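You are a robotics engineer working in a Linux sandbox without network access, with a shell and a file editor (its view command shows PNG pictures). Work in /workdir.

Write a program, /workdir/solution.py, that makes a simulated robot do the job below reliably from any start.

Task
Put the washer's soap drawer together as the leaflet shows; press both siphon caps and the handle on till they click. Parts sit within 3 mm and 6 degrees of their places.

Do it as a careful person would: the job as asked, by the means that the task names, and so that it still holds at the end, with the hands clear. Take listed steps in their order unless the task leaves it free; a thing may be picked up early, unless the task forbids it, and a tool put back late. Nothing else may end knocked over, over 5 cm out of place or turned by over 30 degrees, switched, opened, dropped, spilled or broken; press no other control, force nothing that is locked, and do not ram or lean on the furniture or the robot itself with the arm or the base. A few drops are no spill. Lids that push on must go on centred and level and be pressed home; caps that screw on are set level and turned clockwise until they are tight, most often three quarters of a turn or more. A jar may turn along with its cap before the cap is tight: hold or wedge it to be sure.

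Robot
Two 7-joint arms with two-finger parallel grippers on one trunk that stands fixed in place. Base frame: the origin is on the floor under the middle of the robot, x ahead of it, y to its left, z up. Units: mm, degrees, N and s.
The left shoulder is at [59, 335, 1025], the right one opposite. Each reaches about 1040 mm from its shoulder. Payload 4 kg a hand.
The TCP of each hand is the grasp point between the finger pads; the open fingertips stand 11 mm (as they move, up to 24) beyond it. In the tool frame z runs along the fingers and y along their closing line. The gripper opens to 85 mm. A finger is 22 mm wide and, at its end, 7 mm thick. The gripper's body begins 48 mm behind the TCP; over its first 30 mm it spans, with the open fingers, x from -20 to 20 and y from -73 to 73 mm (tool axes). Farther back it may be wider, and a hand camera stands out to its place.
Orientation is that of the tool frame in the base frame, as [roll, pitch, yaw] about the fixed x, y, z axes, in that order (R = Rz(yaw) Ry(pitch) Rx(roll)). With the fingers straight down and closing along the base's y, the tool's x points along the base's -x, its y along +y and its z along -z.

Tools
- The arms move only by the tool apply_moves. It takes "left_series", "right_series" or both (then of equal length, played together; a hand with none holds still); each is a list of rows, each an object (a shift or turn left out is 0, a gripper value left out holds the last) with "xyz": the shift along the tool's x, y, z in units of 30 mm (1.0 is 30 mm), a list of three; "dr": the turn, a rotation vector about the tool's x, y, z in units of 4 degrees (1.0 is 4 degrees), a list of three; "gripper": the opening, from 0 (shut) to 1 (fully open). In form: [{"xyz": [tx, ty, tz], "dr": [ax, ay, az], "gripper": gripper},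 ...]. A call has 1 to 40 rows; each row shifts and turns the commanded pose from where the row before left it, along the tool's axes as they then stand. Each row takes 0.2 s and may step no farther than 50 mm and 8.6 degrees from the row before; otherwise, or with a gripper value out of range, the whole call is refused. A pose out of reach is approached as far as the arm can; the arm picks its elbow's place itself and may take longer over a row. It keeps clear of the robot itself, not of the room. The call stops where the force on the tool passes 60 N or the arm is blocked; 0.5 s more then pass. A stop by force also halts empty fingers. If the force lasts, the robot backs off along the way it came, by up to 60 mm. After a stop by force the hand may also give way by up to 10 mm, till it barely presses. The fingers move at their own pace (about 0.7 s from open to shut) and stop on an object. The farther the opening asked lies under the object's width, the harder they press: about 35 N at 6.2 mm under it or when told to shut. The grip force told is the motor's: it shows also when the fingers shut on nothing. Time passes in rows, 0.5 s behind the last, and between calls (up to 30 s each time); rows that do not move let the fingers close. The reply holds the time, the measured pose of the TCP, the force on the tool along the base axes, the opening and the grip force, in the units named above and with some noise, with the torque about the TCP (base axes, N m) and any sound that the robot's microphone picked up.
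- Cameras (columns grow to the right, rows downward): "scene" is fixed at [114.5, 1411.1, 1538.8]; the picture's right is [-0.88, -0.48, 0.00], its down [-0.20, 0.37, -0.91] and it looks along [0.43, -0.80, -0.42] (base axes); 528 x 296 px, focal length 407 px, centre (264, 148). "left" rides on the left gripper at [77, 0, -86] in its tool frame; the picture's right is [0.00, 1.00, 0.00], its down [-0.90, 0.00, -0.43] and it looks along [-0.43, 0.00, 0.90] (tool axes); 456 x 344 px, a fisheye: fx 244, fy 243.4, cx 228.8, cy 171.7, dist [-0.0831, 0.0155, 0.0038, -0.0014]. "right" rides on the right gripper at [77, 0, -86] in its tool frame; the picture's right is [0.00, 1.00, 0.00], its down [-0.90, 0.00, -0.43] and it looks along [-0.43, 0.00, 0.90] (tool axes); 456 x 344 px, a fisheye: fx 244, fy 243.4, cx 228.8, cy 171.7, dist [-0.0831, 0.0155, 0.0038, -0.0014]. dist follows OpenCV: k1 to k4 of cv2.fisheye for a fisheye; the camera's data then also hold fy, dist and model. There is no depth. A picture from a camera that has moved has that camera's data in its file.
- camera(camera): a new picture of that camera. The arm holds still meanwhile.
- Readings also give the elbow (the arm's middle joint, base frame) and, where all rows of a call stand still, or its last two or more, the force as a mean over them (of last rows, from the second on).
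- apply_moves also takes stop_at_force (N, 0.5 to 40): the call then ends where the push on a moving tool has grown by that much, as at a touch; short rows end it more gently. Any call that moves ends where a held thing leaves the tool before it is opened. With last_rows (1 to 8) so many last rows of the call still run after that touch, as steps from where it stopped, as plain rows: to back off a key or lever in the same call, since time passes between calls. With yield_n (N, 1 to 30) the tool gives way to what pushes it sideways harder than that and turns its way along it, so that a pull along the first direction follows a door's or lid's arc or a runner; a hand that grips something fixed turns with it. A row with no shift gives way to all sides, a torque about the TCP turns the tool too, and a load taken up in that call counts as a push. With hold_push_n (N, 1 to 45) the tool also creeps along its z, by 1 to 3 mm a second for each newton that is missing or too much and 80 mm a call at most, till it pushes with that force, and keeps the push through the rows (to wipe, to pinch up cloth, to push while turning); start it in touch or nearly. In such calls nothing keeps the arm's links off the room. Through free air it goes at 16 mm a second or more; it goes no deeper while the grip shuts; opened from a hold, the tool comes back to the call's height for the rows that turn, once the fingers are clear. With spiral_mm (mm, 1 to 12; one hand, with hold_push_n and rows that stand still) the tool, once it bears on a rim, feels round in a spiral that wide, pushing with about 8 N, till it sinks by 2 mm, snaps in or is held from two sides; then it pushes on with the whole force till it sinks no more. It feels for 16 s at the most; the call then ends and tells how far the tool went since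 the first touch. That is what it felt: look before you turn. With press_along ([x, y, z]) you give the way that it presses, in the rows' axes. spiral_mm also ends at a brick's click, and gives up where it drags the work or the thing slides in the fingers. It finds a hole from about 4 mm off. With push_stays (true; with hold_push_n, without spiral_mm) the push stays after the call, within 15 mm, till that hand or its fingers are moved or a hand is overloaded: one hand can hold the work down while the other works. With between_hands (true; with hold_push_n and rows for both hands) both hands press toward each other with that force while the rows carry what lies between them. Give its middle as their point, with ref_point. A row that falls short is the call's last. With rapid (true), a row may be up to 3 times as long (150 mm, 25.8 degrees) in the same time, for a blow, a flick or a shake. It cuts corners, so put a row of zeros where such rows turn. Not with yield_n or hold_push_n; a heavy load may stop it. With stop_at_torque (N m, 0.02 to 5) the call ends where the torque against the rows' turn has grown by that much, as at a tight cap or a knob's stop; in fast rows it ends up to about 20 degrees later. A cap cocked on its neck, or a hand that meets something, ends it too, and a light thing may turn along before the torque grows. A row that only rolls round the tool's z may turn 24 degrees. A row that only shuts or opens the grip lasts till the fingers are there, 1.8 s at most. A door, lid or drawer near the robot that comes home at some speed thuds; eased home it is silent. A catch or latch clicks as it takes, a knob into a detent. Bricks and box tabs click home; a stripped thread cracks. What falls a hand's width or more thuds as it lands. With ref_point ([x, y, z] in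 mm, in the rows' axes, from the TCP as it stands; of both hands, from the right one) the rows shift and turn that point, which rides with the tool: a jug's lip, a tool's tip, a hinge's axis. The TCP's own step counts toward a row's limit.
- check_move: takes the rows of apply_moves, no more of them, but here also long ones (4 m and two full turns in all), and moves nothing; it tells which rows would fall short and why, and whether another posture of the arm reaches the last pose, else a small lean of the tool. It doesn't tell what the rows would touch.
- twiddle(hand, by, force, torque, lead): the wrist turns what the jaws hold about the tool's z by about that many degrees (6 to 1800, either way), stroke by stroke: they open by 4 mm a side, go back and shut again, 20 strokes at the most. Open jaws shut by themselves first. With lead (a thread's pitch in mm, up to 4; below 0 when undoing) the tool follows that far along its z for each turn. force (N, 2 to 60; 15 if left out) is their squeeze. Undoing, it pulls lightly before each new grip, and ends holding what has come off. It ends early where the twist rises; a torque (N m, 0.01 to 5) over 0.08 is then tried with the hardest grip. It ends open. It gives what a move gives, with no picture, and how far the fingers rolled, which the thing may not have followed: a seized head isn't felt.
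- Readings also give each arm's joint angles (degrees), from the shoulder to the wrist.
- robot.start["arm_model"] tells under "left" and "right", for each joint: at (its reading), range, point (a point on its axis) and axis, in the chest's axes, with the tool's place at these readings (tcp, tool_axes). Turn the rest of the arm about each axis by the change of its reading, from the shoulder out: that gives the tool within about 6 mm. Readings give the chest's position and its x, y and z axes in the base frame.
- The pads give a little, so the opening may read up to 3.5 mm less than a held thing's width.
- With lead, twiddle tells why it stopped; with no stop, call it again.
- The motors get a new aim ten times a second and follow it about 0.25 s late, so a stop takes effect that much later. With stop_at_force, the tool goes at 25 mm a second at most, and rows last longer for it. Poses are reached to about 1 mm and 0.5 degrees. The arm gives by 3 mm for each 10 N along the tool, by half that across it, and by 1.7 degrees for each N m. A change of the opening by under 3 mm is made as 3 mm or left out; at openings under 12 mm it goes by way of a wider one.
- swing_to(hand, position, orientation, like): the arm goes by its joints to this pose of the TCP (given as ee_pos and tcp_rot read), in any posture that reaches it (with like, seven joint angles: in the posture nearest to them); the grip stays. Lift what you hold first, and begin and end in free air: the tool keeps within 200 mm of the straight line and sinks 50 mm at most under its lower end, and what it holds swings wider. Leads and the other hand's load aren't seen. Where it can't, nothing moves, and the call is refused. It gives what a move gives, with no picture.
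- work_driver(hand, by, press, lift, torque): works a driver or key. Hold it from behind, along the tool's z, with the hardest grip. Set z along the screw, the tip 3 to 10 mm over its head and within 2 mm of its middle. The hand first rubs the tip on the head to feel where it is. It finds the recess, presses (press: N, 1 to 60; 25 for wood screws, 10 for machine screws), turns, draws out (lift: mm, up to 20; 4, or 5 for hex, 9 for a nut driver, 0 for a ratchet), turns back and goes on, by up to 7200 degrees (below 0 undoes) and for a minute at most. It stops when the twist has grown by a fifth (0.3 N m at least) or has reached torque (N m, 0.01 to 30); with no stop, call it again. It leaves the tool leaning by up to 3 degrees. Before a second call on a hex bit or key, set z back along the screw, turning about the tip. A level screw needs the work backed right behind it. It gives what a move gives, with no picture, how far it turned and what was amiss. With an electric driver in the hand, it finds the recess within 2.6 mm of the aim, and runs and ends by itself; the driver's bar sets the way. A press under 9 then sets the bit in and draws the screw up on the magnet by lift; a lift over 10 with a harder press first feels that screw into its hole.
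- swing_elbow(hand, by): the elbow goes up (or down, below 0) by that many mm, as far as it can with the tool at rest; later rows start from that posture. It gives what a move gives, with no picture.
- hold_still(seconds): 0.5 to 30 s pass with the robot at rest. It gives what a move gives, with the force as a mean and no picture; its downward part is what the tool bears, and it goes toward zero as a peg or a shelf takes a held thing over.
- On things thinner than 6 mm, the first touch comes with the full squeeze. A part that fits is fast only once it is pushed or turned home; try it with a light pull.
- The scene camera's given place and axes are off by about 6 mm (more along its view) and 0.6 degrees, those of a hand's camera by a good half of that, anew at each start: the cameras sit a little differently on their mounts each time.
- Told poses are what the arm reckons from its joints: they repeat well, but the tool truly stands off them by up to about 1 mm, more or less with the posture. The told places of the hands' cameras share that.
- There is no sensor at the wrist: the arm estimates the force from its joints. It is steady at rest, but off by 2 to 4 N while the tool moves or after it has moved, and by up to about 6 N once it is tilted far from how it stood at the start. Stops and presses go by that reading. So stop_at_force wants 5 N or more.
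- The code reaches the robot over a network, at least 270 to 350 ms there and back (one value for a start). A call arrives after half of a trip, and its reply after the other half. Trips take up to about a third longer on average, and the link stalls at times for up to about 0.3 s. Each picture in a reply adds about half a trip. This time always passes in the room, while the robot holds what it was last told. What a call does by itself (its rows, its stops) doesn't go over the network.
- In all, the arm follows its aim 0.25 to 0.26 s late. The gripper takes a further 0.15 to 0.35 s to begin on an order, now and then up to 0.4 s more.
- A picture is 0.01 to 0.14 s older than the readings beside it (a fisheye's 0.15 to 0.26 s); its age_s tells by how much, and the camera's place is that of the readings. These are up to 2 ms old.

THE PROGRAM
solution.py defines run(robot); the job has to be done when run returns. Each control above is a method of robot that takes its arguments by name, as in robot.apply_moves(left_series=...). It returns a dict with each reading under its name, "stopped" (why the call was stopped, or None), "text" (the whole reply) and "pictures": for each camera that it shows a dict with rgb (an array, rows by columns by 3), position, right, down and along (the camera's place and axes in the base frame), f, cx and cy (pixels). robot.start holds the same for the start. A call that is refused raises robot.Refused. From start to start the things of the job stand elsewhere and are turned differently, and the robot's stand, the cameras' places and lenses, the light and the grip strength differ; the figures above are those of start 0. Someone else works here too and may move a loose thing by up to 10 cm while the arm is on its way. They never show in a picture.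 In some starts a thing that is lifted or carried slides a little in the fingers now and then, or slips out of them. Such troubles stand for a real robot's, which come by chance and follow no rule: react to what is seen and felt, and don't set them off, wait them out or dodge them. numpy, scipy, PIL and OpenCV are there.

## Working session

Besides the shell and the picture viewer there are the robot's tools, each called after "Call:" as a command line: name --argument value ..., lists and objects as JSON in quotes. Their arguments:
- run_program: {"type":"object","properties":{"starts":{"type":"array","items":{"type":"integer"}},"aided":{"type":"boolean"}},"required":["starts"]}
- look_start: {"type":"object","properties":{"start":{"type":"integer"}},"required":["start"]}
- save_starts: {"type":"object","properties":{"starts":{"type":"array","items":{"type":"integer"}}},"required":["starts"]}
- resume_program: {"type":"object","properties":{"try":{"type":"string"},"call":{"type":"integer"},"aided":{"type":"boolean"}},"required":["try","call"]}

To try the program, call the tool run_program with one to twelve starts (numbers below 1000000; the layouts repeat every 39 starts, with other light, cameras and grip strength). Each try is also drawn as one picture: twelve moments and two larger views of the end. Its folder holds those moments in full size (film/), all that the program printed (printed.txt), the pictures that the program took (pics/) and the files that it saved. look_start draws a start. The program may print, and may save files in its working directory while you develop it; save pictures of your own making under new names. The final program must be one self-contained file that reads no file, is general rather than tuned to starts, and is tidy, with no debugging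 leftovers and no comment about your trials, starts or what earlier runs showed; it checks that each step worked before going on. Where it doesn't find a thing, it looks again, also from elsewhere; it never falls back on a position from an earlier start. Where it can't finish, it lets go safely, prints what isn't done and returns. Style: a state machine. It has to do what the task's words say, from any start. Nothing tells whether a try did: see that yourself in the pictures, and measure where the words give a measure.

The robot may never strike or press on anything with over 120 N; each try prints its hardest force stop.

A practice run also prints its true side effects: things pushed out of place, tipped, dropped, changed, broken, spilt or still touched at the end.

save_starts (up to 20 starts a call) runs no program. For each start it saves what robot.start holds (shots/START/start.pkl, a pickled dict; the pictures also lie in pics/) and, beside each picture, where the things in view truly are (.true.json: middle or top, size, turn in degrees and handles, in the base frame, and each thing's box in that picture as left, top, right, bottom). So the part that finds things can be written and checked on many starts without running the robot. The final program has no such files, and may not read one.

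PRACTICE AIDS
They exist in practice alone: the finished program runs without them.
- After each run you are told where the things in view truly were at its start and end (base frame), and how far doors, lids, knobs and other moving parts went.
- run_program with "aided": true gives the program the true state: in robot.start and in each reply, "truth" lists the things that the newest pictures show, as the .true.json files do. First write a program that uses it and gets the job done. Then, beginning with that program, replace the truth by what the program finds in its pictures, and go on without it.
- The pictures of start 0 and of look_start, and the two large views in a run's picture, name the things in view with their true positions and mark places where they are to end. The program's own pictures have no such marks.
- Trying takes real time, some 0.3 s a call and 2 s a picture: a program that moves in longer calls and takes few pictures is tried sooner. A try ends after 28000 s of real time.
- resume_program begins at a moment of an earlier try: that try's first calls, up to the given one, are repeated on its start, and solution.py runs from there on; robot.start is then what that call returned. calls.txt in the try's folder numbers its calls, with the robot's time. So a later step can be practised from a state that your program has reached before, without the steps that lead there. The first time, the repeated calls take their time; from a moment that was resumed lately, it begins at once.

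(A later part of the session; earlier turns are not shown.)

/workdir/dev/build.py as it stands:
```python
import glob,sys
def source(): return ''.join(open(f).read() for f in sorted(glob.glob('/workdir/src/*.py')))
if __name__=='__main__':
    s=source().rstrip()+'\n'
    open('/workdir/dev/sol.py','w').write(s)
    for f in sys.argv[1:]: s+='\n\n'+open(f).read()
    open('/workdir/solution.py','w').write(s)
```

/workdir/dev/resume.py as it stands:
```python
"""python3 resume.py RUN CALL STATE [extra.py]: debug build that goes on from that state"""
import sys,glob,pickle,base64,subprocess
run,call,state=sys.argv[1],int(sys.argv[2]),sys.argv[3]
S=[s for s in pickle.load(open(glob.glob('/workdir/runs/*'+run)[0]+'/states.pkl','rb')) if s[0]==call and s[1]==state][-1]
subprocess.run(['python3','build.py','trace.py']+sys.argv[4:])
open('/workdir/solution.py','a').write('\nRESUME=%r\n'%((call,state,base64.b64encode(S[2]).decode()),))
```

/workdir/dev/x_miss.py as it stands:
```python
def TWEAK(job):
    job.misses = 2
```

```bash
cd /workdir/dev; cat sl lg; ./sl 170 | head -70
```

```text
#!/bin/bash
cat $(ls -dt /workdir/runs/* | head -1)/log.txt | sed 's/head pan, tilt: \[[^]]*\]\( | \)\?//; s/\.0\([],]\)/\1/g; s/{.stop_at_force.: \([0-9]*\)}/s\1/; s/   call//; s/the force on the tool changed by as much as was asked.*/FORCE/' | cut -c1-${1:-200}
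#!/bin/bash
# lg RUN_START [pattern to start from] [width] : compact log
f=$(ls -d /workdir/runs/*$1)/log.txt
sed -n "/${2:-== find}/,\$p" $f | sed 's/head pan, tilt: \[[^]]*\]\( | \)\?//; s/\.0\([],]\)/\1/g; s/the force on the tool changed by as much as was asked.*/FORCE/; s/{.stop_at_force.: \([0-9]*\)}/s\1/' | grep -v "^== \(choose_part\|size_up\|done\|let_go\|recover\|choose_grip\|take\|set_down\|release\)" | grep -v "^   call . [0-9]* s\(10\|20\|7\) F.*[0-9]  *$" | grep -v "^   call . [0-9]*  F.*[0-9]  *$" | cut -c1-${3:-200}
== choose_grip [gel flap] t=900 cpu=1 views=0 call=383
  plan right shift w 0 tilts [15, 15] slack [27, 26] room [3.6, 8] to [90, -237, 21]
== shove [gel flap] t=900 cpu=5 views=0 call=383
 r 3  F [-0, -0, 1] open 0.0 31.4  
 r 7 s10 F [-1, -0, 2] open 0.0 31.6  
 r 10 s12 F [-0, 1, 0] open 0.0 30.9  
== choose_part [gel flap] t=932 cpu=5 views=0 call=394
== find [gel flap] t=932 cpu=5 views=0 call=394
  spot gel flap False [120.1, -229.1, 8.1]  [0.18] [-17.9, -1.2, 3.9] [0, 1]
== look_round [gel flap] t=943 cpu=9 views=2 call=400
  spot gel flap True [138.2, -227.9, 4.5] [-0.2, -0.94, 0.29] [0.15, 0.87, 0.88, 0.87, 0.45, 0.3] [0.1, -0, 0.3] [0, 1, 2, 3]
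== size_up [gel flap] t=974 cpu=20 views=5 call=411
== choose_grip [gel flap] t=974 cpu=20 views=5 call=411
  plan right pass w 48 tilts [17, 38] slack [7, 37] room [8, 8] to [-83, -171, 77]
== reach [gel flap] t=974 cpu=20 views=5 call=411
  reach [0.87] [-0, 0, -0, 0.1, 0.1, 0.1] [0.1, 0, 0.3]
== take [gel flap] t=992 cpu=22 views=6 call=416
 r 7 s10 F [-0, -0, 2] open 58.5 0.0  
 r 3  F [0, -0, 2] open 47.9 39.8  
 r 7 s20 F [-1, 0, 0] open 47.9 40.3  
== pass_on [gel flap] t=1003 cpu=22 views=6 call=421
  gauge gel flap 0.85 moved [0.2, -0.6, 0.4, -0.7, 0.7, 1.1] to place [-174, -189.6, 74.9, 20.6, -62.4, -126.9] shell [-0.4, -0.9, -1, 0, -0, -0.1] [-0.7, -0.5, 0.1] [6, 
 l 8 s10 F [4, 1, 2] open 13.9 0.1  
 l 3  F [2, 0, 2] open 4.1 36.8  
== aim [gel flap] t=1034 cpu=22 views=8 call=436
  gauge gel flap 0.95 moved [0.2, 1, 1.7, 0.4, -0.3, 0] to place [-2, 1.5, 71, 0.6, 8.1, 0.4] shell [-0.1, 0.3, 0.2, -0, -0, -0] [0.3, -0.5, 0.9] [8, 9]
== fit [gel flap] t=1059 cpu=24 views=10 call=445
 l 3  F [2, 1, 2] open 4.1 36.1 [-2.7, 1.5, 63, 0.1, 8.5, 0.4] 
 l 3  F [2, 2, 0] open 4.1 36.8 [-1.8, -0.7, 64.1, 0.1, 8, -0.1] 
 l 23 s12 F [1, 2, 0] open 4.1 36.6 [-0, -0.5, 44.9, 0.1, -0.2, -0.2] 
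 l 17 s14 F [3, 3, 4] open 4.1 36.6 [0.6, -0.6, 2, -0, -0.2, -0.1] 
== release [gel flap] t=1073 cpu=24 views=10 call=449
== check [gel flap] t=1080 cpu=24 views=10 call=453
  gauge gel flap 0.91 moved [0.1, -0.2, 1.5, 0.2, -0.4, -0.3] to place [0.1, -0.2, 1.5, 0.2, -0.4, -0.3] shell [0.1, 0, 0, 0, -0, -0] [-0.1, -0, 1] [10, 11]
== done [gel flap] t=1080 cpu=24 views=12 call=455
== choose_part [gel flap] t=1080 cpu=24 views=12 call=455
== find [softener cover] t=1080 cpu=24 views=12 call=455
  spot softener cover True [-116.2, 195.4, 13.1] [0.01, 0, -1] [0.76] [-0.1, 1.4, -0.1] [12, 13]
== size_up [softener cover] t=1104 cpu=28 views=14 call=463
== choose_grip [softener cover] t=1104 cpu=28 views=14 call=463
  plan left final w 12 tilts [10, 10] slack [17, 27] room [8, 8] to [22, 49, 50]
== reach [softener cover] t=1104 cpu=28 views=14 call=463
  reach [0.78] [0.1, -0.1, 0, 0.1, -0.2, -0.1] [0, 1.5, -0.1]
== take [softener cover] t=1115 cpu=29 views=15 call=467
 l 7 s10 F [1, 1, 3] open 22.1 0.0  
 l 3  F [1, 2, 2] open 11.9 40.6  
 l 7 s20 F [1, 0, -1] open 11.9 40.5  
== aim [softener cover] t=1125 cpu=29 views=15 call=471
  gauge softener cover 0.8 moved [-0.4, -0, 0.2, 0.1, -0.3, -0.2] to place [-2.5, -0.6, 24.3, 0.3, -0.4, -0.6] shell [0.3, 0.1, -0, -0, -0, 0] [0.7, 0.5, -0.2] [15, 16]
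== fit [softener cover] t=1141 cpu=31 views=17 call=477
 l 3  F [2, 1, 1] open 11.9 41.0 [-1.9, -1.2, 18.3, 0.2, 0.1, -0.2] 
 l 3  F [2, -0, 1] open 11.9 40.5 [-2.9, 0.5, 17.6, -0.2, -0, -0.1] 
 l 14 s12 F [2, 0, 2] open 11.9 40.3 [-0.5, 0.5, 3.2, -0.2, -0, -0.1] 
 l 4 s14 F [3, -1, 4] open 11.9 40.8 [-0.1, 0.9, -0, -0, -0, -0.1] 
== release [softener cover] t=1151 cpu=31 views=17 call=481
== check [softener cover] t=1158 cpu=31 views=17 call=485
  gauge softener cover 0.74 moved [0.7, 1, -0, 0.4, -0.2, -0.2] to place [0.9, 0.9, 0, 0.4, -0.2, -0.1] shell [0, 0.2, -0, -0, 0, -0] [0.1, 0.2, -0.5] [17, 18]
== done [softener cover] t=1158 cpu=32 views=19 call=487
== choose_part [softener cover] t=1158 cpu=32 views=19 call=487
== find [front panel] t=1158 cpu=32 views=19 call=487
  spot front panel True [49.4, 301, 39.9] [-0.01, -0.01, -1] [0.79] [-0.4, 0.8, -0.3] [19]
== size_up [front panel] t=1175 cpu=34 views=20 call=493
== choose_grip [front panel] t=1175 cpu=34 views=20 call=493
  plan left final w 8 tilts [1, 0] slack [31, 36] room [8, 6.1] to [56, 112, -0]
== reach [front panel] t=1175 cpu=34 views=20 call=493
  reach [0.8] [-0.2, -0.4, 0.2, -0.2, 0.5, 0.4] [-0.3, 0.6, -0.1]
== take [front panel] t=1186 cpu=35 views=21 call=498
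 l 7 s10 F [3, -0, 1] open 17.7 0.0  
 l 3  F [2, 0, 2] open 8.2 40.5  
 l 7 s20 F [3, 2, -0] open 8.2 40.6  
```

```bash
cd /workdir/dev; python3 resume.py 022_start0 745 choose_grip x_miss.py
```

```text
(no output)
```

Call:
resume_program --try "022_start0" --call 745 --aided true

```text
start 0: the program ran to its end; ended at 2015 s after 63 calls; force stops 0; side effects: none; picture: runs/035_start0/film.png
truly, at the start (base frame, mm): long divider middle [528.0, 80.0, 785.0], turned -90.0 degrees; short divider middle [713.0, -110.0, 784.0], turned -90.0 degrees; gel flap middle [713.0, -190.0, 784.0], turned -90.0 degrees; sieve middle [613.0, -110.0, 784.0], turned -90.0 degrees; short divider middle [613.0, -190.0, 784.0], turned -90.0 degrees; softener cover middle [526.0, 282.0, 763.0], turned -107.0 degrees; front panel middle [678.0, 400.0, 790.0], turned 180.0 degrees; siphon cap middle [507.0, -72.0, 761.0], turned 44.0 degrees; siphon cap middle [785.0, -229.0, 756.0], turned -40.0 degrees; drawer handle middle [720.0, 464.0, 751.0], turned 160.0 degrees; soap drawer job board middle [628.0, 100.0, 752.0], turned -90.0 degrees; soap drawer shell middle [683.0, 84.0, 778.0], turned -90.0 degrees
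truly, at the end (base frame, mm): long divider middle [683.0, 78.0, 789.0], turned -90.0 degrees; short divider middle [649.0, 99.0, 788.0], turned -90.0 degrees; gel flap middle [717.0, 119.0, 788.0], turned -89.0 degrees; sieve middle [717.0, -6.0, 788.0], turned -90.0 degrees; short divider middle [650.0, 29.0, 788.0], turned 90.0 degrees; softener cover middle [648.0, 149.0, 813.0], turned -90.0 degrees; front panel middle [683.0, 208.0, 790.0], turned -180.0 degrees; siphon cap middle [649.0, 64.0, 775.0], turned 140.0 degrees; siphon cap middle [649.0, 129.0, 775.0], turned 12.0 degrees; drawer handle middle [683.0, 227.0, 795.0], turned -180.0 degrees
The drawer is put together.
```

```bash
cd /workdir/dev; ./sl 170 | head -90
```

```text
== choose_grip [handle] t=1855 cpu=1 views=0 call=745
  plan left shift w 0 tilts [15, 15] slack [16, 29] room [4.1, 5] to [-60, 116, 8]
== shove [handle] t=1855 cpu=7 views=0 call=745
 l 3  F [2, 1, 2] open 0.0 18.1  
 l 7 s10 F [1, 0, 1] open 0.0 18.5  
 l 32 s12 F [2, 1, 0] open 0.0 18.0  
== choose_part [handle] t=1892 cpu=7 views=0 call=756
== find [handle] t=1892 cpu=7 views=0 call=756
  spot handle False [-61.9, 133.9, 8.4]  [0.51] [5.7, -1.6, 0.5] [0, 1]
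== look_round [handle] t=1905 cpu=11 views=2 call=762
  spot handle True [-67.5, 135.9, 7.8] [0, -1, 0.01] [0.54, 0.08, 0.14, 0.14, 0.04, 0.77] [0.1, 0.4, -0.1] [0, 1, 2, 3]
== size_up [handle] t=1926 cpu=22 views=5 call=771
== choose_grip [handle] t=1926 cpu=22 views=5 call=771
  plan left final w 14 tilts [1, 0] slack [23, 42] room [8, 1] to [55, 109, 46]
== reach [handle] t=1926 cpu=22 views=5 call=771
  reach [0.76] [0.1, 0, -0.1, -0, -0, 0] [0, 0.3, -0.1]
== take [handle] t=1944 cpu=24 views=6 call=775
 l 7 s10 F [3, 1, 0] open 23.9 0.0  
 l 3  F [2, 1, 0] open 14.1 34.7  
 l 7 s20 F [2, 1, -1] open 14.1 35.5  
== aim [handle] t=1955 cpu=24 views=6 call=780
  gauge handle 0.81 moved [-1, -0.5, -0.5, -0.3, 0.2, 0.1] to place [-0.8, -0.2, 18.1, 0, -0.1, 0.2] shell [-0, -0.6, 0.3, 0.1, -0, -0.1] [-0.3, -0.1, 0.5] [6, 7, 8, 9]
== fit [handle] t=1982 cpu=31 views=10 call=792
 l 3  F [0, 2, 0] open 14.1 34.7 [0.8, -0.3, 12.2, -3, -0, 0.2] 
 l 7 s12 F [1, 2, -0] open 14.1 35.2 [0.2, -0.2, 5.3, -3.1, -0, 0.2] 
 l 4 s14 F [1, 5, -0] open 14.1 35.2 [0.1, -0.3, 0.1, -2.5, -0.1, 0.2] 
== press [handle] t=1990 cpu=31 views=10 call=795
 l 3  F [2, 7, -0] open 14.1 34.8 [0.1, -0.2, -0.1, -2.3, -0.1, 0.2] 
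 l 3  F [-1, 9, 2] open 14.1 34.9 [0.3, -0.7, -0.8, -1.9, -0, 0.3] heard: snap
 l 3  F [2, 4, -1] open 14.1 35.5 [0.3, -0.7, -0.5, -1.8, -0, 0.3] 
== release [handle] t=1994 cpu=31 views=10 call=798
== check [handle] t=2002 cpu=31 views=10 call=802
  gauge handle 0.76 moved [-0.2, -1, -0.1, -2.2, -0, -0.4] to place [-0.1, -0.4, 0.2, -1.5, 0.1, -0.2] shell [-0, -0, -0.1, 0, 0, 0] [-0.2, 0.4, 0.6] [10, 11]
== done [handle] t=2002 cpu=31 views=12 call=804
== choose_part [handle] t=2002 cpu=31 views=12 call=804
== finish [handle] t=2002 cpu=31 views=12 call=804
!! The drawer is put together.
```

```bash
cd /workdir/dev; python3 build.py trace.py
```

```text
(no output)
```

Call:
run_program --starts '[1,4,5,6,8,9,10,11,14,15,16,18]' --aided true

```text
start 1: the program ran to its end; ended at 1527 s after 546 calls; force stops 0; side effects: soapdrawer siphon0 on the floor; picture: runs/036_start1/film.png
truly, at the start (base frame, mm): long divider middle [528.0, -70.0, 785.0], turned -90.0 degrees; short divider middle [713.0, -260.0, 784.0], turned -90.0 degrees; gel flap middle [713.0, -340.0, 784.0], turned -90.0 degrees; sieve middle [613.0, -260.0, 784.0], turned -90.0 degrees; short divider middle [613.0, -340.0, 784.0], turned -90.0 degrees; softener cover middle [543.0, 149.0, 763.0], turned -144.0 degrees; front panel middle [678.0, 250.0, 790.0], turned 180.0 degrees; siphon cap middle [568.0, 19.0, 761.0], turned -14.0 degrees; siphon cap middle [636.0, -417.0, 751.0], turned 21.0 degrees; drawer handle middle [737.0, 159.0, 758.0], turned 94.0 degrees; soap drawer job board middle [628.0, -50.0, 752.0], turned -90.0 degrees; soap drawer shell middle [683.0, -66.0, 778.0], turned -90.0 degrees
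truly, at the end (base frame, mm): long divider middle [528.0, -70.0, 785.0], turned -90.0 degrees; short divider middle [713.0, -260.0, 784.0], turned -90.0 degrees; gel flap middle [713.0, -340.0, 784.0], turned -90.0 degrees; sieve middle [613.0, -260.0, 784.0], turned -90.0 degrees; short divider middle [613.0, -340.0, 784.0], turned -90.0 degrees; softener cover middle [543.0, 149.0, 763.0], turned -144.0 degrees; front panel middle [678.0, 250.0, 790.0], turned 180.0 degrees; siphon cap middle [636.0, -417.0, 751.0], turned 21.0 degrees; drawer handle middle [737.0, 159.0, 758.0], turned 94.0 degrees
set_down: the siphon cap left the fingers
take_stock: the siphon cap is nowhere to be seen
take_stock: the siphon cap is nowhere to be seen
look_round: the left hand did not get to its place (out of reach)
take_stock: the siphon cap is nowhere to be seen
take_stock: the siphon cap is nowhere to be seen
take_stock: the siphon cap is nowhere to be seen
take_stock: the siphon cap is nowhere to be seen
take_stock: the siphon cap is nowhere to be seen
take_stock: the siphon cap is nowhere to be seen
Not done: siphon cap, siphon cap, long divider, short divider, short divider, sieve, gel flap, softener cover, front panel, handle

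start 4: the program ran to its end; ended at 1120 s after 461 calls; force stops 0; side effects: none; picture: runs/036_start4/film.png
truly, at the start (base frame, mm): long divider middle [428.0, 30.0, 785.0], turned -90.0 degrees; short divider middle [613.0, -160.0, 784.0], turned -90.0 degrees; gel flap middle [613.0, -240.0, 784.0], turned -90.0 degrees; sieve middle [513.0, -160.0, 784.0], turned -90.0 degrees; short divider middle [513.0, -240.0, 784.0], turned -90.0 degrees; softener cover middle [433.0, 276.0, 763.0], turned -90.0 degrees; front panel middle [578.0, 350.0, 790.0], turned 180.0 degrees; siphon cap middle [477.0, 9.0, 761.0], turned 36.0 degrees; siphon cap middle [468.0, -314.0, 751.0], turned -104.0 degrees; drawer handle middle [498.0, 278.0, 758.0], turned -91.0 degrees; soap drawer shell middle [583.0, 34.0, 778.0], turned -90.0 degrees; soap drawer job board middle [528.0, 50.0, 752.0], turned -90.0 degrees; soap drawer leaflet middle [785.0, 50.0, 873.0], turned -90.0 degrees
truly, at the end (base frame, mm): long divider middle [582.0, 29.0, 789.0], turned -90.0 degrees; short divider middle [548.0, 49.0, 788.0], turned -90.0 degrees; gel flap middle [616.0, 70.0, 788.0], turned 90.0 degrees; sieve middle [617.0, -56.0, 788.0], turned -90.0 degrees; short divider middle [548.0, -21.0, 788.0], turned -90.0 degrees; softener cover middle [549.0, 99.0, 813.0], turned -90.0 degrees; front panel middle [582.0, 158.0, 790.0], turned -180.0 degrees; siphon cap middle [548.0, 79.0, 775.0], turned -141.0 degrees; siphon cap middle [548.0, 14.0, 775.0], turned 68.0 degrees; drawer handle middle [582.0, 177.0, 795.0], turned -180.0 degrees
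check: the short divider is not seen in its place
The drawer is put together.

start 5: the program ran to its end; ended at 2883 s after 1072 calls; force stops 0; side effects: none; picture: runs/036_start5/film.png
truly, at the start (base frame, mm): long divider middle [378.0, 30.0, 785.0], turned -90.0 degrees; short divider middle [563.0, -160.0, 784.0], turned -90.0 degrees; gel flap middle [563.0, -240.0, 784.0], turned -90.0 degrees; sieve middle [463.0, -160.0, 784.0], turned -90.0 degrees; short divider middle [463.0, -240.0, 784.0], turned -90.0 degrees; softener cover middle [377.0, 238.0, 763.0], turned 22.0 degrees; front panel middle [528.0, 350.0, 790.0], turned 180.0 degrees; siphon cap middle [640.0, -275.0, 751.0], turned -68.0 degrees; siphon cap middle [524.0, -312.0, 751.0], turned 167.0 degrees; drawer handle middle [541.0, 199.0, 758.0], turned -9.0 degrees; soap drawer shell middle [533.0, 34.0, 778.0], turned -90.0 degrees; soap drawer job board middle [478.0, 50.0, 752.0], turned -90.0 degrees; soap drawer leaflet middle [738.0, 51.0, 873.0], turned -90.0 degrees
truly, at the end (base frame, mm): long divider middle [533.0, 31.0, 789.0], turned -90.0 degrees; short divider middle [499.0, 51.0, 788.0], turned -90.0 degrees; gel flap middle [568.0, 71.0, 788.0], turned 90.0 degrees; sieve middle [566.0, -54.0, 788.0], turned -90.0 degrees; short divider middle [498.0, -19.0, 788.0], turned -90.0 degrees; softener cover middle [499.0, 100.0, 813.0], turned -90.0 degrees; front panel middle [535.0, 159.0, 790.0], turned 180.0 degrees; siphon cap middle [499.0, 16.0, 775.0], turned 38.0 degrees; siphon cap middle [500.0, 81.0, 775.0], turned 40.0 degrees; drawer handle middle [541.0, 199.0, 758.0], turned -9.0 degrees
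take_stock: the handle is nowhere to be seen
take_stock: the handle is nowhere to be seen
take_stock: the handle is nowhere to be seen
take_stock: the handle is nowhere to be seen
take_stock: the handle is nowhere to be seen
take_stock: the handle is nowhere to be seen
take_stock: the handle is nowhere to be seen
take_stock: the handle is nowhere to be seen
take_stock: the handle is nowhere to be seen
take_stock: the handle is nowhere to be seen
Not done: handle

start 6: the program ran to its end; ended at 1270 s after 499 calls; force stops 0; side effects: none; picture: runs/036_start6/film.png
truly, at the start (base frame, mm): long divider middle [428.0, 80.0, 785.0], turned -90.0 degrees; short divider middle [613.0, -110.0, 784.0], turned -90.0 degrees; gel flap middle [613.0, -190.0, 784.0], turned -90.0 degrees; sieve middle [513.0, -110.0, 784.0], turned -90.0 degrees; short divider middle [513.0, -190.0, 784.0], turned -90.0 degrees; softener cover middle [458.0, 280.0, 763.0], turned 90.0 degrees; front panel middle [578.0, 400.0, 790.0], turned 180.0 degrees; siphon cap middle [529.0, -260.0, 751.0], turned 160.0 degrees; siphon cap middle [419.0, -226.0, 761.0], turned 10.0 degrees; drawer handle middle [605.0, 343.0, 758.0], turned 5.0 degrees; soap drawer shell middle [583.0, 84.0, 778.0], turned -90.0 degrees; soap drawer job board middle [528.0, 100.0, 752.0], turned -90.0 degrees; soap drawer leaflet middle [785.0, 100.0, 873.0], turned -90.0 degrees
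truly, at the end (base frame, mm): long divider middle [583.0, 79.0, 789.0], turned -90.0 degrees; short divider middle [549.0, 99.0, 788.0], turned 90.0 degrees; gel flap middle [617.0, 119.0, 788.0], turned 91.0 degrees; sieve middle [617.0, -6.0, 788.0], turned -90.0 degrees; short divider middle [549.0, 29.0, 788.0], turned -90.0 degrees; softener cover middle [549.0, 148.0, 813.0], turned -90.0 degrees; front panel middle [583.0, 208.0, 790.0], turned -180.0 degrees; siphon cap middle [549.0, 129.0, 775.0], turned 146.0 degrees; siphon cap middle [549.0, 64.0, 775.0], turned 48.0 degrees; drawer handle middle [583.0, 227.0, 795.0], turned 0.0 degrees
aim: the handle left the fingers
The drawer is put together.

start 8: the program ran to its end; ended at 1273 s after 537 calls; force stops 0; side effects: none; picture: runs/036_start8/film.png
truly, at the start (base frame, mm): long divider middle [528.0, 30.0, 785.0], turned -90.0 degrees; short divider middle [713.0, -160.0, 784.0], turned -90.0 degrees; gel flap middle [713.0, -240.0, 784.0], turned -90.0 degrees; sieve middle [613.0, -160.0, 784.0], turned -90.0 degrees; short divider middle [613.0, -240.0, 784.0], turned -90.0 degrees; softener cover middle [555.0, 223.0, 763.0], turned 4.0 degrees; front panel middle [678.0, 350.0, 790.0], turned 180.0 degrees; siphon cap middle [591.0, -281.0, 761.0], turned 134.0 degrees; siphon cap middle [649.0, -210.0, 761.0], turned 18.0 degrees; drawer handle middle [588.0, 299.0, 758.0], turned -13.0 degrees; soap drawer job board middle [628.0, 50.0, 752.0], turned -90.0 degrees; soap drawer shell middle [683.0, 34.0, 778.0], turned -90.0 degrees
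truly, at the end (base frame, mm): long divider middle [683.0, 28.0, 789.0], turned -90.0 degrees; short divider middle [650.0, 49.0, 788.0], turned -90.0 degrees; gel flap middle [718.0, 69.0, 788.0], turned 91.0 degrees; sieve middle [718.0, -56.0, 788.0], turned -90.0 degrees; short divider middle [650.0, -21.0, 788.0], turned -90.0 degrees; softener cover middle [650.0, 99.0, 813.0], turned -90.0 degrees; front panel middle [684.0, 158.0, 790.0], turned -180.0 degrees; siphon cap middle [650.0, 14.0, 775.0], turned -146.0 degrees; siphon cap middle [650.0, 79.0, 775.0], turned -91.0 degrees; drawer handle middle [683.0, 177.0, 795.0], turned -180.0 degrees
check: the siphon cap is not seen in its place
The drawer is put together.

start 9: the program ran to its end; ended at 940 s after 439 calls; force stops 0; side effects: none; picture: runs/036_start9/film.png
truly, at the start (base frame, mm): long divider middle [528.0, -120.0, 785.0], turned -90.0 degrees; short divider middle [713.0, -310.0, 784.0], turned -90.0 degrees; gel flap middle [713.0, -390.0, 784.0], turned -90.0 degrees; sieve middle [613.0, -310.0, 784.0], turned -90.0 degrees; short divider middle [613.0, -390.0, 784.0], turned -90.0 degrees; softener cover middle [532.0, 183.0, 763.0], turned 177.0 degrees; front panel middle [678.0, 200.0, 790.0], turned 180.0 degrees; siphon cap middle [687.0, -423.0, 761.0], turned 16.0 degrees; siphon cap middle [723.0, -358.0, 761.0], turned -159.0 degrees; drawer handle middle [716.0, 71.0, 758.0], turned 178.0 degrees; soap drawer shell middle [683.0, -116.0, 778.0], turned -90.0 degrees; soap drawer job board middle [628.0, -100.0, 752.0], turned -90.0 degrees; soap drawer leaflet middle [886.0, -90.0, 873.0], turned -90.0 degrees
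truly, at the end (base frame, mm): long divider middle [527.0, -121.0, 785.0], turned -90.0 degrees; short divider middle [713.0, -310.0, 784.0], turned -90.0 degrees; gel flap middle [713.0, -390.0, 784.0], turned -90.0 degrees; sieve middle [613.0, -310.0, 784.0], turned -90.0 degrees; short divider middle [613.0, -390.0, 784.0], turned -90.0 degrees; softener cover middle [532.0, 183.0, 763.0], turned 177.0 degrees; front panel middle [678.0, 200.0, 790.0], turned 180.0 degrees; siphon cap middle [651.0, -76.0, 785.0], turned 60.0 degrees; siphon cap middle [724.0, -360.0, 761.0], turned -77.0 degrees; drawer handle middle [717.0, 72.0, 758.0], turned 179.0 degrees
check: the siphon cap is not seen in its place
back_out: the siphon cap does not go in
back_out: the siphon cap does not go in
check: the siphon cap is not seen in its place
check: the siphon cap is not seen in its place
check: the siphon cap is not seen in its place
check: the siphon cap is not seen in its place
check: the siphon cap is not seen in its place
check: the siphon cap is not seen in its place
check: the siphon cap is not seen in its place
Not done: siphon cap, siphon cap, long divider, short divider, short divider, sieve, gel flap, softener cover, front panel, handle

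start 10: the program ran to its end; ended at 1303 s after 532 calls; force stops 0; side effects: none; picture: runs/036_start10/film.png
truly, at the start (base frame, mm): long divider middle [378.0, -70.0, 785.0], turned -90.0 degrees; short divider middle [563.0, -260.0, 784.0], turned -90.0 degrees; gel flap middle [563.0, -340.0, 784.0], turned -90.0 degrees; sieve middle [463.0, -260.0, 784.0], turned -90.0 degrees; short divider middle [463.0, -340.0, 784.0], turned -90.0 degrees; softener cover middle [381.0, 116.0, 763.0], turned -151.0 degrees; front panel middle [528.0, 250.0, 790.0], turned 180.0 degrees; siphon cap middle [339.0, -119.0, 761.0], turned 176.0 degrees; siphon cap middle [356.0, -414.0, 751.0], turned 108.0 degrees; drawer handle middle [373.0, 208.0, 758.0], turned 19.0 degrees; soap drawer leaflet middle [735.0, -50.0, 873.0], turned -90.0 degrees; soap drawer shell middle [533.0, -66.0, 778.0], turned -90.0 degrees; soap drawer job board middle [478.0, -50.0, 752.0], turned -90.0 degrees
truly, at the end (base frame, mm): long divider middle [533.0, -70.0, 789.0], turned -90.0 degrees; short divider middle [500.0, -51.0, 788.0], turned -90.0 degrees; gel flap middle [567.0, -30.0, 788.0], turned -90.0 degrees; sieve middle [568.0, -156.0, 788.0], turned -90.0 degrees; short divider middle [500.0, -121.0, 788.0], turned -90.0 degrees; softener cover middle [499.0, -1.0, 813.0], turned -90.0 degrees; front panel middle [533.0, 58.0, 790.0], turned -180.0 degrees; siphon cap middle [500.0, -86.0, 775.0], turned 79.0 degrees; drawer handle middle [533.0, 77.0, 795.0], turned -180.0 degrees
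set_down: the right hand did not get to its place (out of reach)
reach: the sieve is not where it was
The drawer is put together.

start 11: the program ran to its end; ended at 1175 s after 499 calls; force stops 0; side effects: none; picture: runs/036_start11/film.png
truly, at the start (base frame, mm): long divider middle [428.0, -20.0, 785.0], turned -90.0 degrees; short divider middle [613.0, -210.0, 784.0], turned -90.0 degrees; gel flap middle [613.0, -290.0, 784.0], turned -90.0 degrees; sieve middle [513.0, -210.0, 784.0], turned -90.0 degrees; short divider middle [513.0, -290.0, 784.0], turned -90.0 degrees; softener cover middle [433.0, 226.0, 763.0], turned -90.0 degrees; front panel middle [578.0, 300.0, 790.0], turned 180.0 degrees; siphon cap middle [533.0, -333.0, 760.0], turned -25.0 degrees; siphon cap middle [394.0, -287.0, 761.0], turned -17.0 degrees; drawer handle middle [546.0, 171.0, 758.0], turned 155.0 degrees; soap drawer job board middle [528.0, 0.0, 752.0], turned -90.0 degrees; soap drawer shell middle [583.0, -16.0, 778.0], turned -90.0 degrees; soap drawer leaflet middle [785.0, 0.0, 873.0], turned -90.0 degrees
truly, at the end (base frame, mm): long divider middle [584.0, -21.0, 789.0], turned -90.0 degrees; short divider middle [550.0, -1.0, 788.0], turned -90.0 degrees; gel flap middle [619.0, 19.0, 788.0], turned -90.0 degrees; sieve middle [619.0, -106.0, 788.0], turned -90.0 degrees; short divider middle [550.0, -71.0, 788.0], turned -90.0 degrees; softener cover middle [550.0, 48.0, 813.0], turned -90.0 degrees; front panel middle [585.0, 108.0, 790.0], turned 180.0 degrees; siphon cap middle [550.0, -36.0, 775.0], turned 83.0 degrees; siphon cap middle [550.0, 29.0, 775.0], turned 128.0 degrees; drawer handle middle [585.0, 127.0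, 795.0], turned 180.0 degrees
check: the short divider is not seen in its place
The drawer is put together.

start 14: the program ran to its end; ended at 1187 s after 491 calls; force stops 0; side effects: none; picture: runs/036_start14/film.png
truly, at the start (base frame, mm): long divider middle [378.0, -120.0, 785.0], turned -90.0 degrees; short divider middle [563.0, -310.0, 784.0], turned -90.0 degrees; gel flap middle [563.0, -390.0, 784.0], turned -90.0 degrees; sieve middle [463.0, -310.0, 784.0], turned -90.0 degrees; short divider middle [463.0, -390.0, 784.0], turned -90.0 degrees; softener cover middle [380.0, 172.0, 763.0], turned 165.0 degrees; front panel middle [528.0, 200.0, 790.0], turned 180.0 degrees; siphon cap middle [397.0, -474.0, 751.0], turned 165.0 degrees; siphon cap middle [512.0, -339.0, 761.0], turned -19.0 degrees; drawer handle middle [488.0, 77.0, 758.0], turned -55.0 degrees; soap drawer job board middle [478.0, -100.0, 752.0], turned -90.0 degrees; soap drawer shell middle [533.0, -116.0, 778.0], turned -90.0 degrees; soap drawer leaflet middle [735.0, -100.0, 873.0], turned -90.0 degrees
truly, at the end (base frame, mm): long divider middle [534.0, -121.0, 789.0], turned -90.0 degrees; short divider middle [500.0, -101.0, 788.0], turned -90.0 degrees; gel flap middle [568.0, -81.0, 788.0], turned -90.0 degrees; sieve middle [568.0, -206.0, 788.0], turned -90.0 degrees; short divider middle [500.0, -171.0, 788.0], turned -90.0 degrees; softener cover middle [499.0, -51.0, 813.0], turned -90.0 degrees; front panel middle [533.0, 8.0, 790.0], turned -180.0 degrees; siphon cap middle [500.0, -136.0, 775.0], turned -165.0 degrees; drawer handle middle [533.0, 27.0, 795.0], turned -180.0 degrees
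take: the gel flap left the fingers
The drawer is put together.

start 15: the program ran to its end; ended at 1171 s after 497 calls; force stops 0; side effects: none; picture: runs/036_start15/film.png
truly, at the start (base frame, mm): long divider middle [528.0, -20.0, 785.0], turned -90.0 degrees; short divider middle [713.0, -210.0, 784.0], turned -90.0 degrees; gel flap middle [713.0, -290.0, 784.0], turned -90.0 degrees; sieve middle [613.0, -210.0, 784.0], turned -90.0 degrees; short divider middle [613.0, -290.0, 784.0], turned -90.0 degrees; softener cover middle [535.0, 169.0, 763.0], turned -69.0 degrees; front panel middle [678.0, 300.0, 790.0], turned 180.0 degrees; siphon cap middle [582.0, -362.0, 751.0], turned -89.0 degrees; siphon cap middle [493.0, -172.0, 761.0], turned 147.0 degrees; drawer handle middle [552.0, 315.0, 758.0], turned -109.0 degrees; soap drawer job board middle [628.0, 0.0, 752.0], turned -90.0 degrees; soap drawer shell middle [683.0, -16.0, 778.0], turned -90.0 degrees
truly, at the end (base frame, mm): long divider middle [684.0, -21.0, 789.0], turned -90.0 degrees; short divider middle [650.0, -1.0, 788.0], turned -90.0 degrees; gel flap middle [718.0, 20.0, 788.0], turned -91.0 degrees; sieve middle [718.0, -106.0, 788.0], turned -91.0 degrees; short divider middle [650.0, -71.0, 788.0], turned -90.0 degrees; softener cover middle [651.0, 49.0, 813.0], turned -90.0 degrees; front panel middle [685.0, 108.0, 790.0], turned 180.0 degrees; siphon cap middle [650.0, -36.0, 775.0], turned -123.0 degrees; siphon cap middle [650.0, 29.0, 775.0], turned 121.0 degrees; drawer handle middle [685.0, 127.0, 795.0], turned 180.0 degrees
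back_out: the long divider does not go in
back_out: the sieve does not go in
back_out: the sieve does not go in
back_out: the gel flap does not go in
back_out: the gel flap does not go in
The drawer is put together.

start 16: the program ran to its end; ended at 1213 s after 483 calls; force stops 0; side effects: none; picture: runs/036_start16/film.png
truly, at the start (base frame, mm): long divider middle [478.0, 30.0, 785.0], turned -90.0 degrees; short divider middle [663.0, -160.0, 784.0], turned -90.0 degrees; gel flap middle [663.0, -240.0, 784.0], turned -90.0 degrees; sieve middle [563.0, -160.0, 784.0], turned -90.0 degrees; short divider middle [563.0, -240.0, 784.0], turned -90.0 degrees; softener cover middle [487.0, 342.0, 763.0], turned 98.0 degrees; front panel middle [628.0, 350.0, 790.0], turned 180.0 degrees; siphon cap middle [695.0, -320.0, 751.0], turned -119.0 degrees; siphon cap middle [660.0, -198.0, 761.0], turned 0.0 degrees; drawer handle middle [524.0, 224.0, 758.0], turned -163.0 degrees; soap drawer job board middle [578.0, 50.0, 752.0], turned -90.0 degrees; soap drawer shell middle [633.0, 34.0, 778.0], turned -90.0 degrees; soap drawer leaflet middle [832.0, 69.0, 873.0], turned -90.0 degrees
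truly, at the end (base frame, mm): long divider middle [633.0, 29.0, 789.0], turned -90.0 degrees; short divider middle [599.0, 49.0, 788.0], turned -91.0 degrees; gel flap middle [667.0, 69.0, 788.0], turned -90.0 degrees; sieve middle [667.0, -56.0, 788.0], turned -90.0 degrees; short divider middle [599.0, -21.0, 788.0], turned -90.0 degrees; softener cover middle [600.0, 98.0, 813.0], turned -90.0 degrees; front panel middle [634.0, 158.0, 790.0], turned 180.0 degrees; siphon cap middle [600.0, 14.0, 775.0], turned 106.0 degrees; siphon cap middle [600.0, 79.0, 775.0], turned -155.0 degrees; drawer handle middle [635.0, 177.0, 795.0], turned 180.0 degrees
fit: the sieve left the fingers
The drawer is put together.

start 18: the program ran to its end; ended at 1908 s after 779 calls; force stops 0; side effects: none; picture: runs/036_start18/film.png
truly, at the start (base frame, mm): long divider middle [328.0, 30.0, 785.0], turned -90.0 degrees; short divider middle [513.0, -160.0, 784.0], turned -90.0 degrees; gel flap middle [513.0, -240.0, 784.0], turned -90.0 degrees; sieve middle [413.0, -160.0, 784.0], turned -90.0 degrees; short divider middle [413.0, -240.0, 784.0], turned -90.0 degrees; softener cover middle [333.0, 276.0, 763.0], turned -90.0 degrees; front panel middle [478.0, 350.0, 790.0], turned 180.0 degrees; siphon cap middle [351.0, -212.0, 761.0], turned 131.0 degrees; siphon cap middle [547.0, -278.0, 761.0], turned -30.0 degrees; drawer handle middle [367.0, 71.0, 758.0], turned 86.0 degrees; soap drawer shell middle [483.0, 34.0, 778.0], turned -90.0 degrees; soap drawer job board middle [428.0, 50.0, 752.0], turned -90.0 degrees; soap drawer leaflet middle [682.0, 65.0, 873.0], turned -90.0 degrees
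truly, at the end (base frame, mm): long divider middle [487.0, 18.0, 789.0], turned -89.0 degrees; short divider middle [452.0, 38.0, 788.0], turned -89.0 degrees; gel flap middle [520.0, 60.0, 788.0], turned -88.0 degrees; sieve middle [522.0, -66.0, 788.0], turned 92.0 degrees; short divider middle [454.0, -32.0, 788.0], turned -89.0 degrees; softener cover middle [451.0, 87.0, 813.0], turned -89.0 degrees; front panel middle [485.0, 148.0, 790.0], turned -179.0 degrees; siphon cap middle [452.0, 68.0, 775.0], turned -34.0 degrees; siphon cap middle [453.0, 3.0, 775.0], turned 17.0 degrees; drawer handle middle [484.0, 166.0, 795.0], turned -179.0 degrees
aim: the siphon cap left the fingers
aim: the siphon cap left the fingers
back_out: the sieve does not go in
back_out: the sieve does not go in
back_out: the sieve does not go in
back_out: the sieve does not go in
back_out: the sieve does not go in
back_out: the sieve does not go in
back_out: the sieve does not go in
take: the gel flap left the fingers
The drawer is put together.
```

```bash
cd /workdir/dev; ./lg 036_start1 "== find" 190 | head -60
```

```text
== find_board [] t=0 cpu=0 views=0 call=0
== survey [] t=0 cpu=2 views=2 call=2
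  spot front panel True [49.9, 301, 40.4] [-0, 0, -1] [0.89] [0, 0.4, -0.7] [2, 3, 4, 5]
  spot long divider True [-100.4, -20, 35.5] [-0, -0.01, -1] [0.83] [-0.8, -0.4, -0.5] [2, 3, 4, 5]
  spot short divider True [84.8, -209.7, 33.7] [-0, -0, -1] [0.88] [-0.9, -0.4, -1.3] [2, 3, 4, 5]
  spot short divider True [-14.7, -290.2, 34.2] [-0, 0.01, -1] [0.93] [-0.5, -0.7, -0.8] [2, 3, 4, 5]
  spot gel flap True [85.5, -290.1, 34] [-0, 0.01, -1] [0.87] [-0.3, -0.8, -1] [2, 3, 4, 5]
  spot sieve True [-14.9, -210.6, 34] [-0, 0.01, -1] [0.89] [-0.6, -1.2, -1] [2, 3, 4, 5]
  spot softener cover True [-86.1, 200.2, 13.3] [0.01, -0.01, -1] [0.82, 0.82, 0.66, 0.66] [-1.1, 0.8, -0.7] [2, 3, 4, 5]
  spot handle True [108.8, 210.1, 8] [0, -1, 0.01] [0, 0.8, 0.55, 0.54, 0.43, 0.56] [-0.2, 0.4, -1] [2, 3, 4, 5]
  spot siphon cap True [-60.7, 68.9, 11] [-0, 1, -0.01] [0.82, 0.72, 0.83, 0.91, 0.92] [-0.9, -0.5, -1] [2, 3, 4, 5]
  spot siphon cap True [7.6, -367.2, 1.1] [-0, 1, 0.01] [0.72, 0.83, 0.73, 0.82, 0.58] [-1.3, -0.7, -0.9] [2, 3, 4, 5]
== find [siphon cap] t=83 cpu=52 views=12 call=38
  spot siphon cap True [-60.5, 68.4, 11.1] [-0, 1, -0] [0.95] [-0.7, -1.1, -0.9] [12, 13]
  bore 12 0.0
  bore 13 0.87
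  plan left shift w 22.0 tilts [38, 60] slack [24, 32] room [2, 8] to [-100, 300, 0]
== reach [siphon cap] t=130 cpu=65 views=14 call=45
  reach [0.92] [0.2, -0.1, -0.1, -0.1, -0, -5.8] [-0.7, -0.9, -0.9]
   call l 7 s20 F [0, 1, 3] open 21.2 32.9 [-58.6, 39, 27.5, -42.8, -95.2, 90.4] 
   call l 13  F [0, 0, 1] open 21.2 32.8  left hand out of reach, approached as far as the arm can: row 10 (row 10: joint 6 at its end (1 is at the shoulder); short by 10.0 mm and 0.0 degree
   short left [28.7, 0.2] goal [574, -7, 1009] [0.16, 0.64, -0.75] model [744, 125, -57] q [53, 71, 41, 12, 1, 118, -58] elbow [307, 17, 1161]
   call l 40  F [1, 2, 1] open 0.0 25.7  stopped in row 10 (left hand): the held thing left the tool; the commanded pose is now the measured one
!! set_down: the siphon cap left the fingers
   call l 3  F [0, 2, 1] open 0.0 26.1  heard: thud
== find [siphon cap] t=181 cpu=67 views=15 call=61
  spot siphon cap False [-184.9, 522.7, 7.2]  [0] [-40.4, -18.6, 745.2] [15, 16]
== look_round [siphon cap] t=198 cpu=70 views=17 call=67
  spot siphon cap False None  [0]  [15, 16, 17, 18]
== search [siphon cap] t=224 cpu=73 views=20 call=79
  spot front panel True [49.8, 301, 40.1] [0, -0, -1] [0.9] [-0, 0.3, -0.9] [20, 21, 22, 23]
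  spot long divider True [-100.2, -19.8, 35.4] [0, -0, -1] [0.84] [-0.5, -0.2, -0.6] [20, 21, 22, 23]
  spot softener cover True [-86.3, 199.8, 13.1] [0.01, -0.01, -1] [0.82] [-1.3, 0.4, -0.9] [20, 21, 22, 23]
  spot short divider True [85, -210.1, 33.9] [0.01, -0.01, -1] [0.82] [-0.6, -0.8, -1.1] [20, 21, 22, 23]
  spot short divider True [-14.9, -290.5, 34.2] [0, 0, -1] [0.88] [-0.7, -1, -0.8] [20, 21, 22, 23]
  spot gel flap True [85.4, -290.4, 34.1] [0, -0, -1] [0.87] [-0.4, -1, -0.9] [20, 21, 22, 23]
  spot sieve True [-14.9, -210.4, 34.3] [-0, 0, -1] [0.58, 0.61, 0.64] [-0.6, -0.9, -0.7] [20, 21, 22, 23]
  spot siphon cap True [7.8, -367.1, 1.1] [-0, 1, 0] [0.79] [-1.1, -0.6, -0.9] [20, 21, 22, 23]
  spot handle True [108.5, 209.7, 8] [0.01, -1, 0.01] [0.83] [-0.5, -0, -1] [20, 21, 22, 23]
  spot siphon cap False None  []  [20, 21, 22, 23]
!! take_stock: the siphon cap is nowhere to be seen
== search [siphon cap] t=299 cpu=104 views=30 call=111
  spot front panel True [50, 300.5, 40.6] [-0, -0, -1] [0.92] [0.2, -0.1, -0.4] [30, 31, 32, 33]
  spot long divider True [-100.2, -19.5, 35.4] [0, -0, -1] [0.81] [-0.5, 0.1, -0.6] [30, 31, 32, 33]
  spot softener cover True [-86.4, 200.1, 13.1] [0.02, -0.01, -1] [0.85] [-1.3, 0.7, -0.9] [30, 31, 32, 33]
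  spot short divider True [85.9, -210.5, 33.9] [-0.01, 0, -1] [0.92] [0.2, -1.2, -1.1] [30, 31, 32, 33]
  spot short divider True [-15.1, -291.1, 33.7] [0, 0, -1] [0.87] [-0.9, -1.6, -1.3] [30, 31, 32, 33]
  spot gel flap True [84.9, -291.3, 33.7] [0, 0.01, -1] [0.86] [-0.9, -2, -1.2] [30, 31, 32, 33]
  spot sieve True [-14.7, -209.5, 34.5] [-0, -0, -1] [0.87] [-0.4, -0, -0.4] [30, 31, 32, 33]
  spot siphon cap True [8.1, -367, 1.1] [0.12, 0.99, 0.01] [0.93] [-0.8, -0.6, -0.9] [30, 31, 32, 33]
  spot handle True [108.9, 209.5, 8] [0, -1, -0] [0.83] [-0.1, -0.2, -1] [30, 31, 32, 33]
  spot siphon cap False None  []  [30, 31, 32, 33]
!! take_stock: the siphon cap is nowhere to be seen
== search [siphon cap] t=414 cpu=127 views=40 call=149
  spot front panel True [49.8, 300.5, 40.8] [0, 0, -1] [0.93] [-0, -0.1, -0.2] [40, 41, 42, 43]
  spot long divider True [-100.3, -20.3, 35.4] [0, -0.01, -1] [0.83] [-0.6, -0.7, -0.6] [40, 41, 42, 43]
  spot softener cover True [-86.5, 200, 13.1] [0.01, -0.02, -1] [0.9] [-1.5, 0.6, -0.9] [40, 41, 42, 43]
  spot short divider True [85.5, -209.6, 33.7] [0, -0.01, -1] [0.85] [-0.1, -0.3, -1.3] [40, 41, 42, 43]
  spot short divider True [-14.9, -291.2, 33.9] [-0, 0, -1] [0.83] [-0.7, -1.8, -1.1] [40, 41, 42, 43]
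  spot gel flap True [85.8, -289.9, 34.1] [0, 0, -1] [0.84] [-0, -0.6, -0.9] [40, 41, 42, 43]
```

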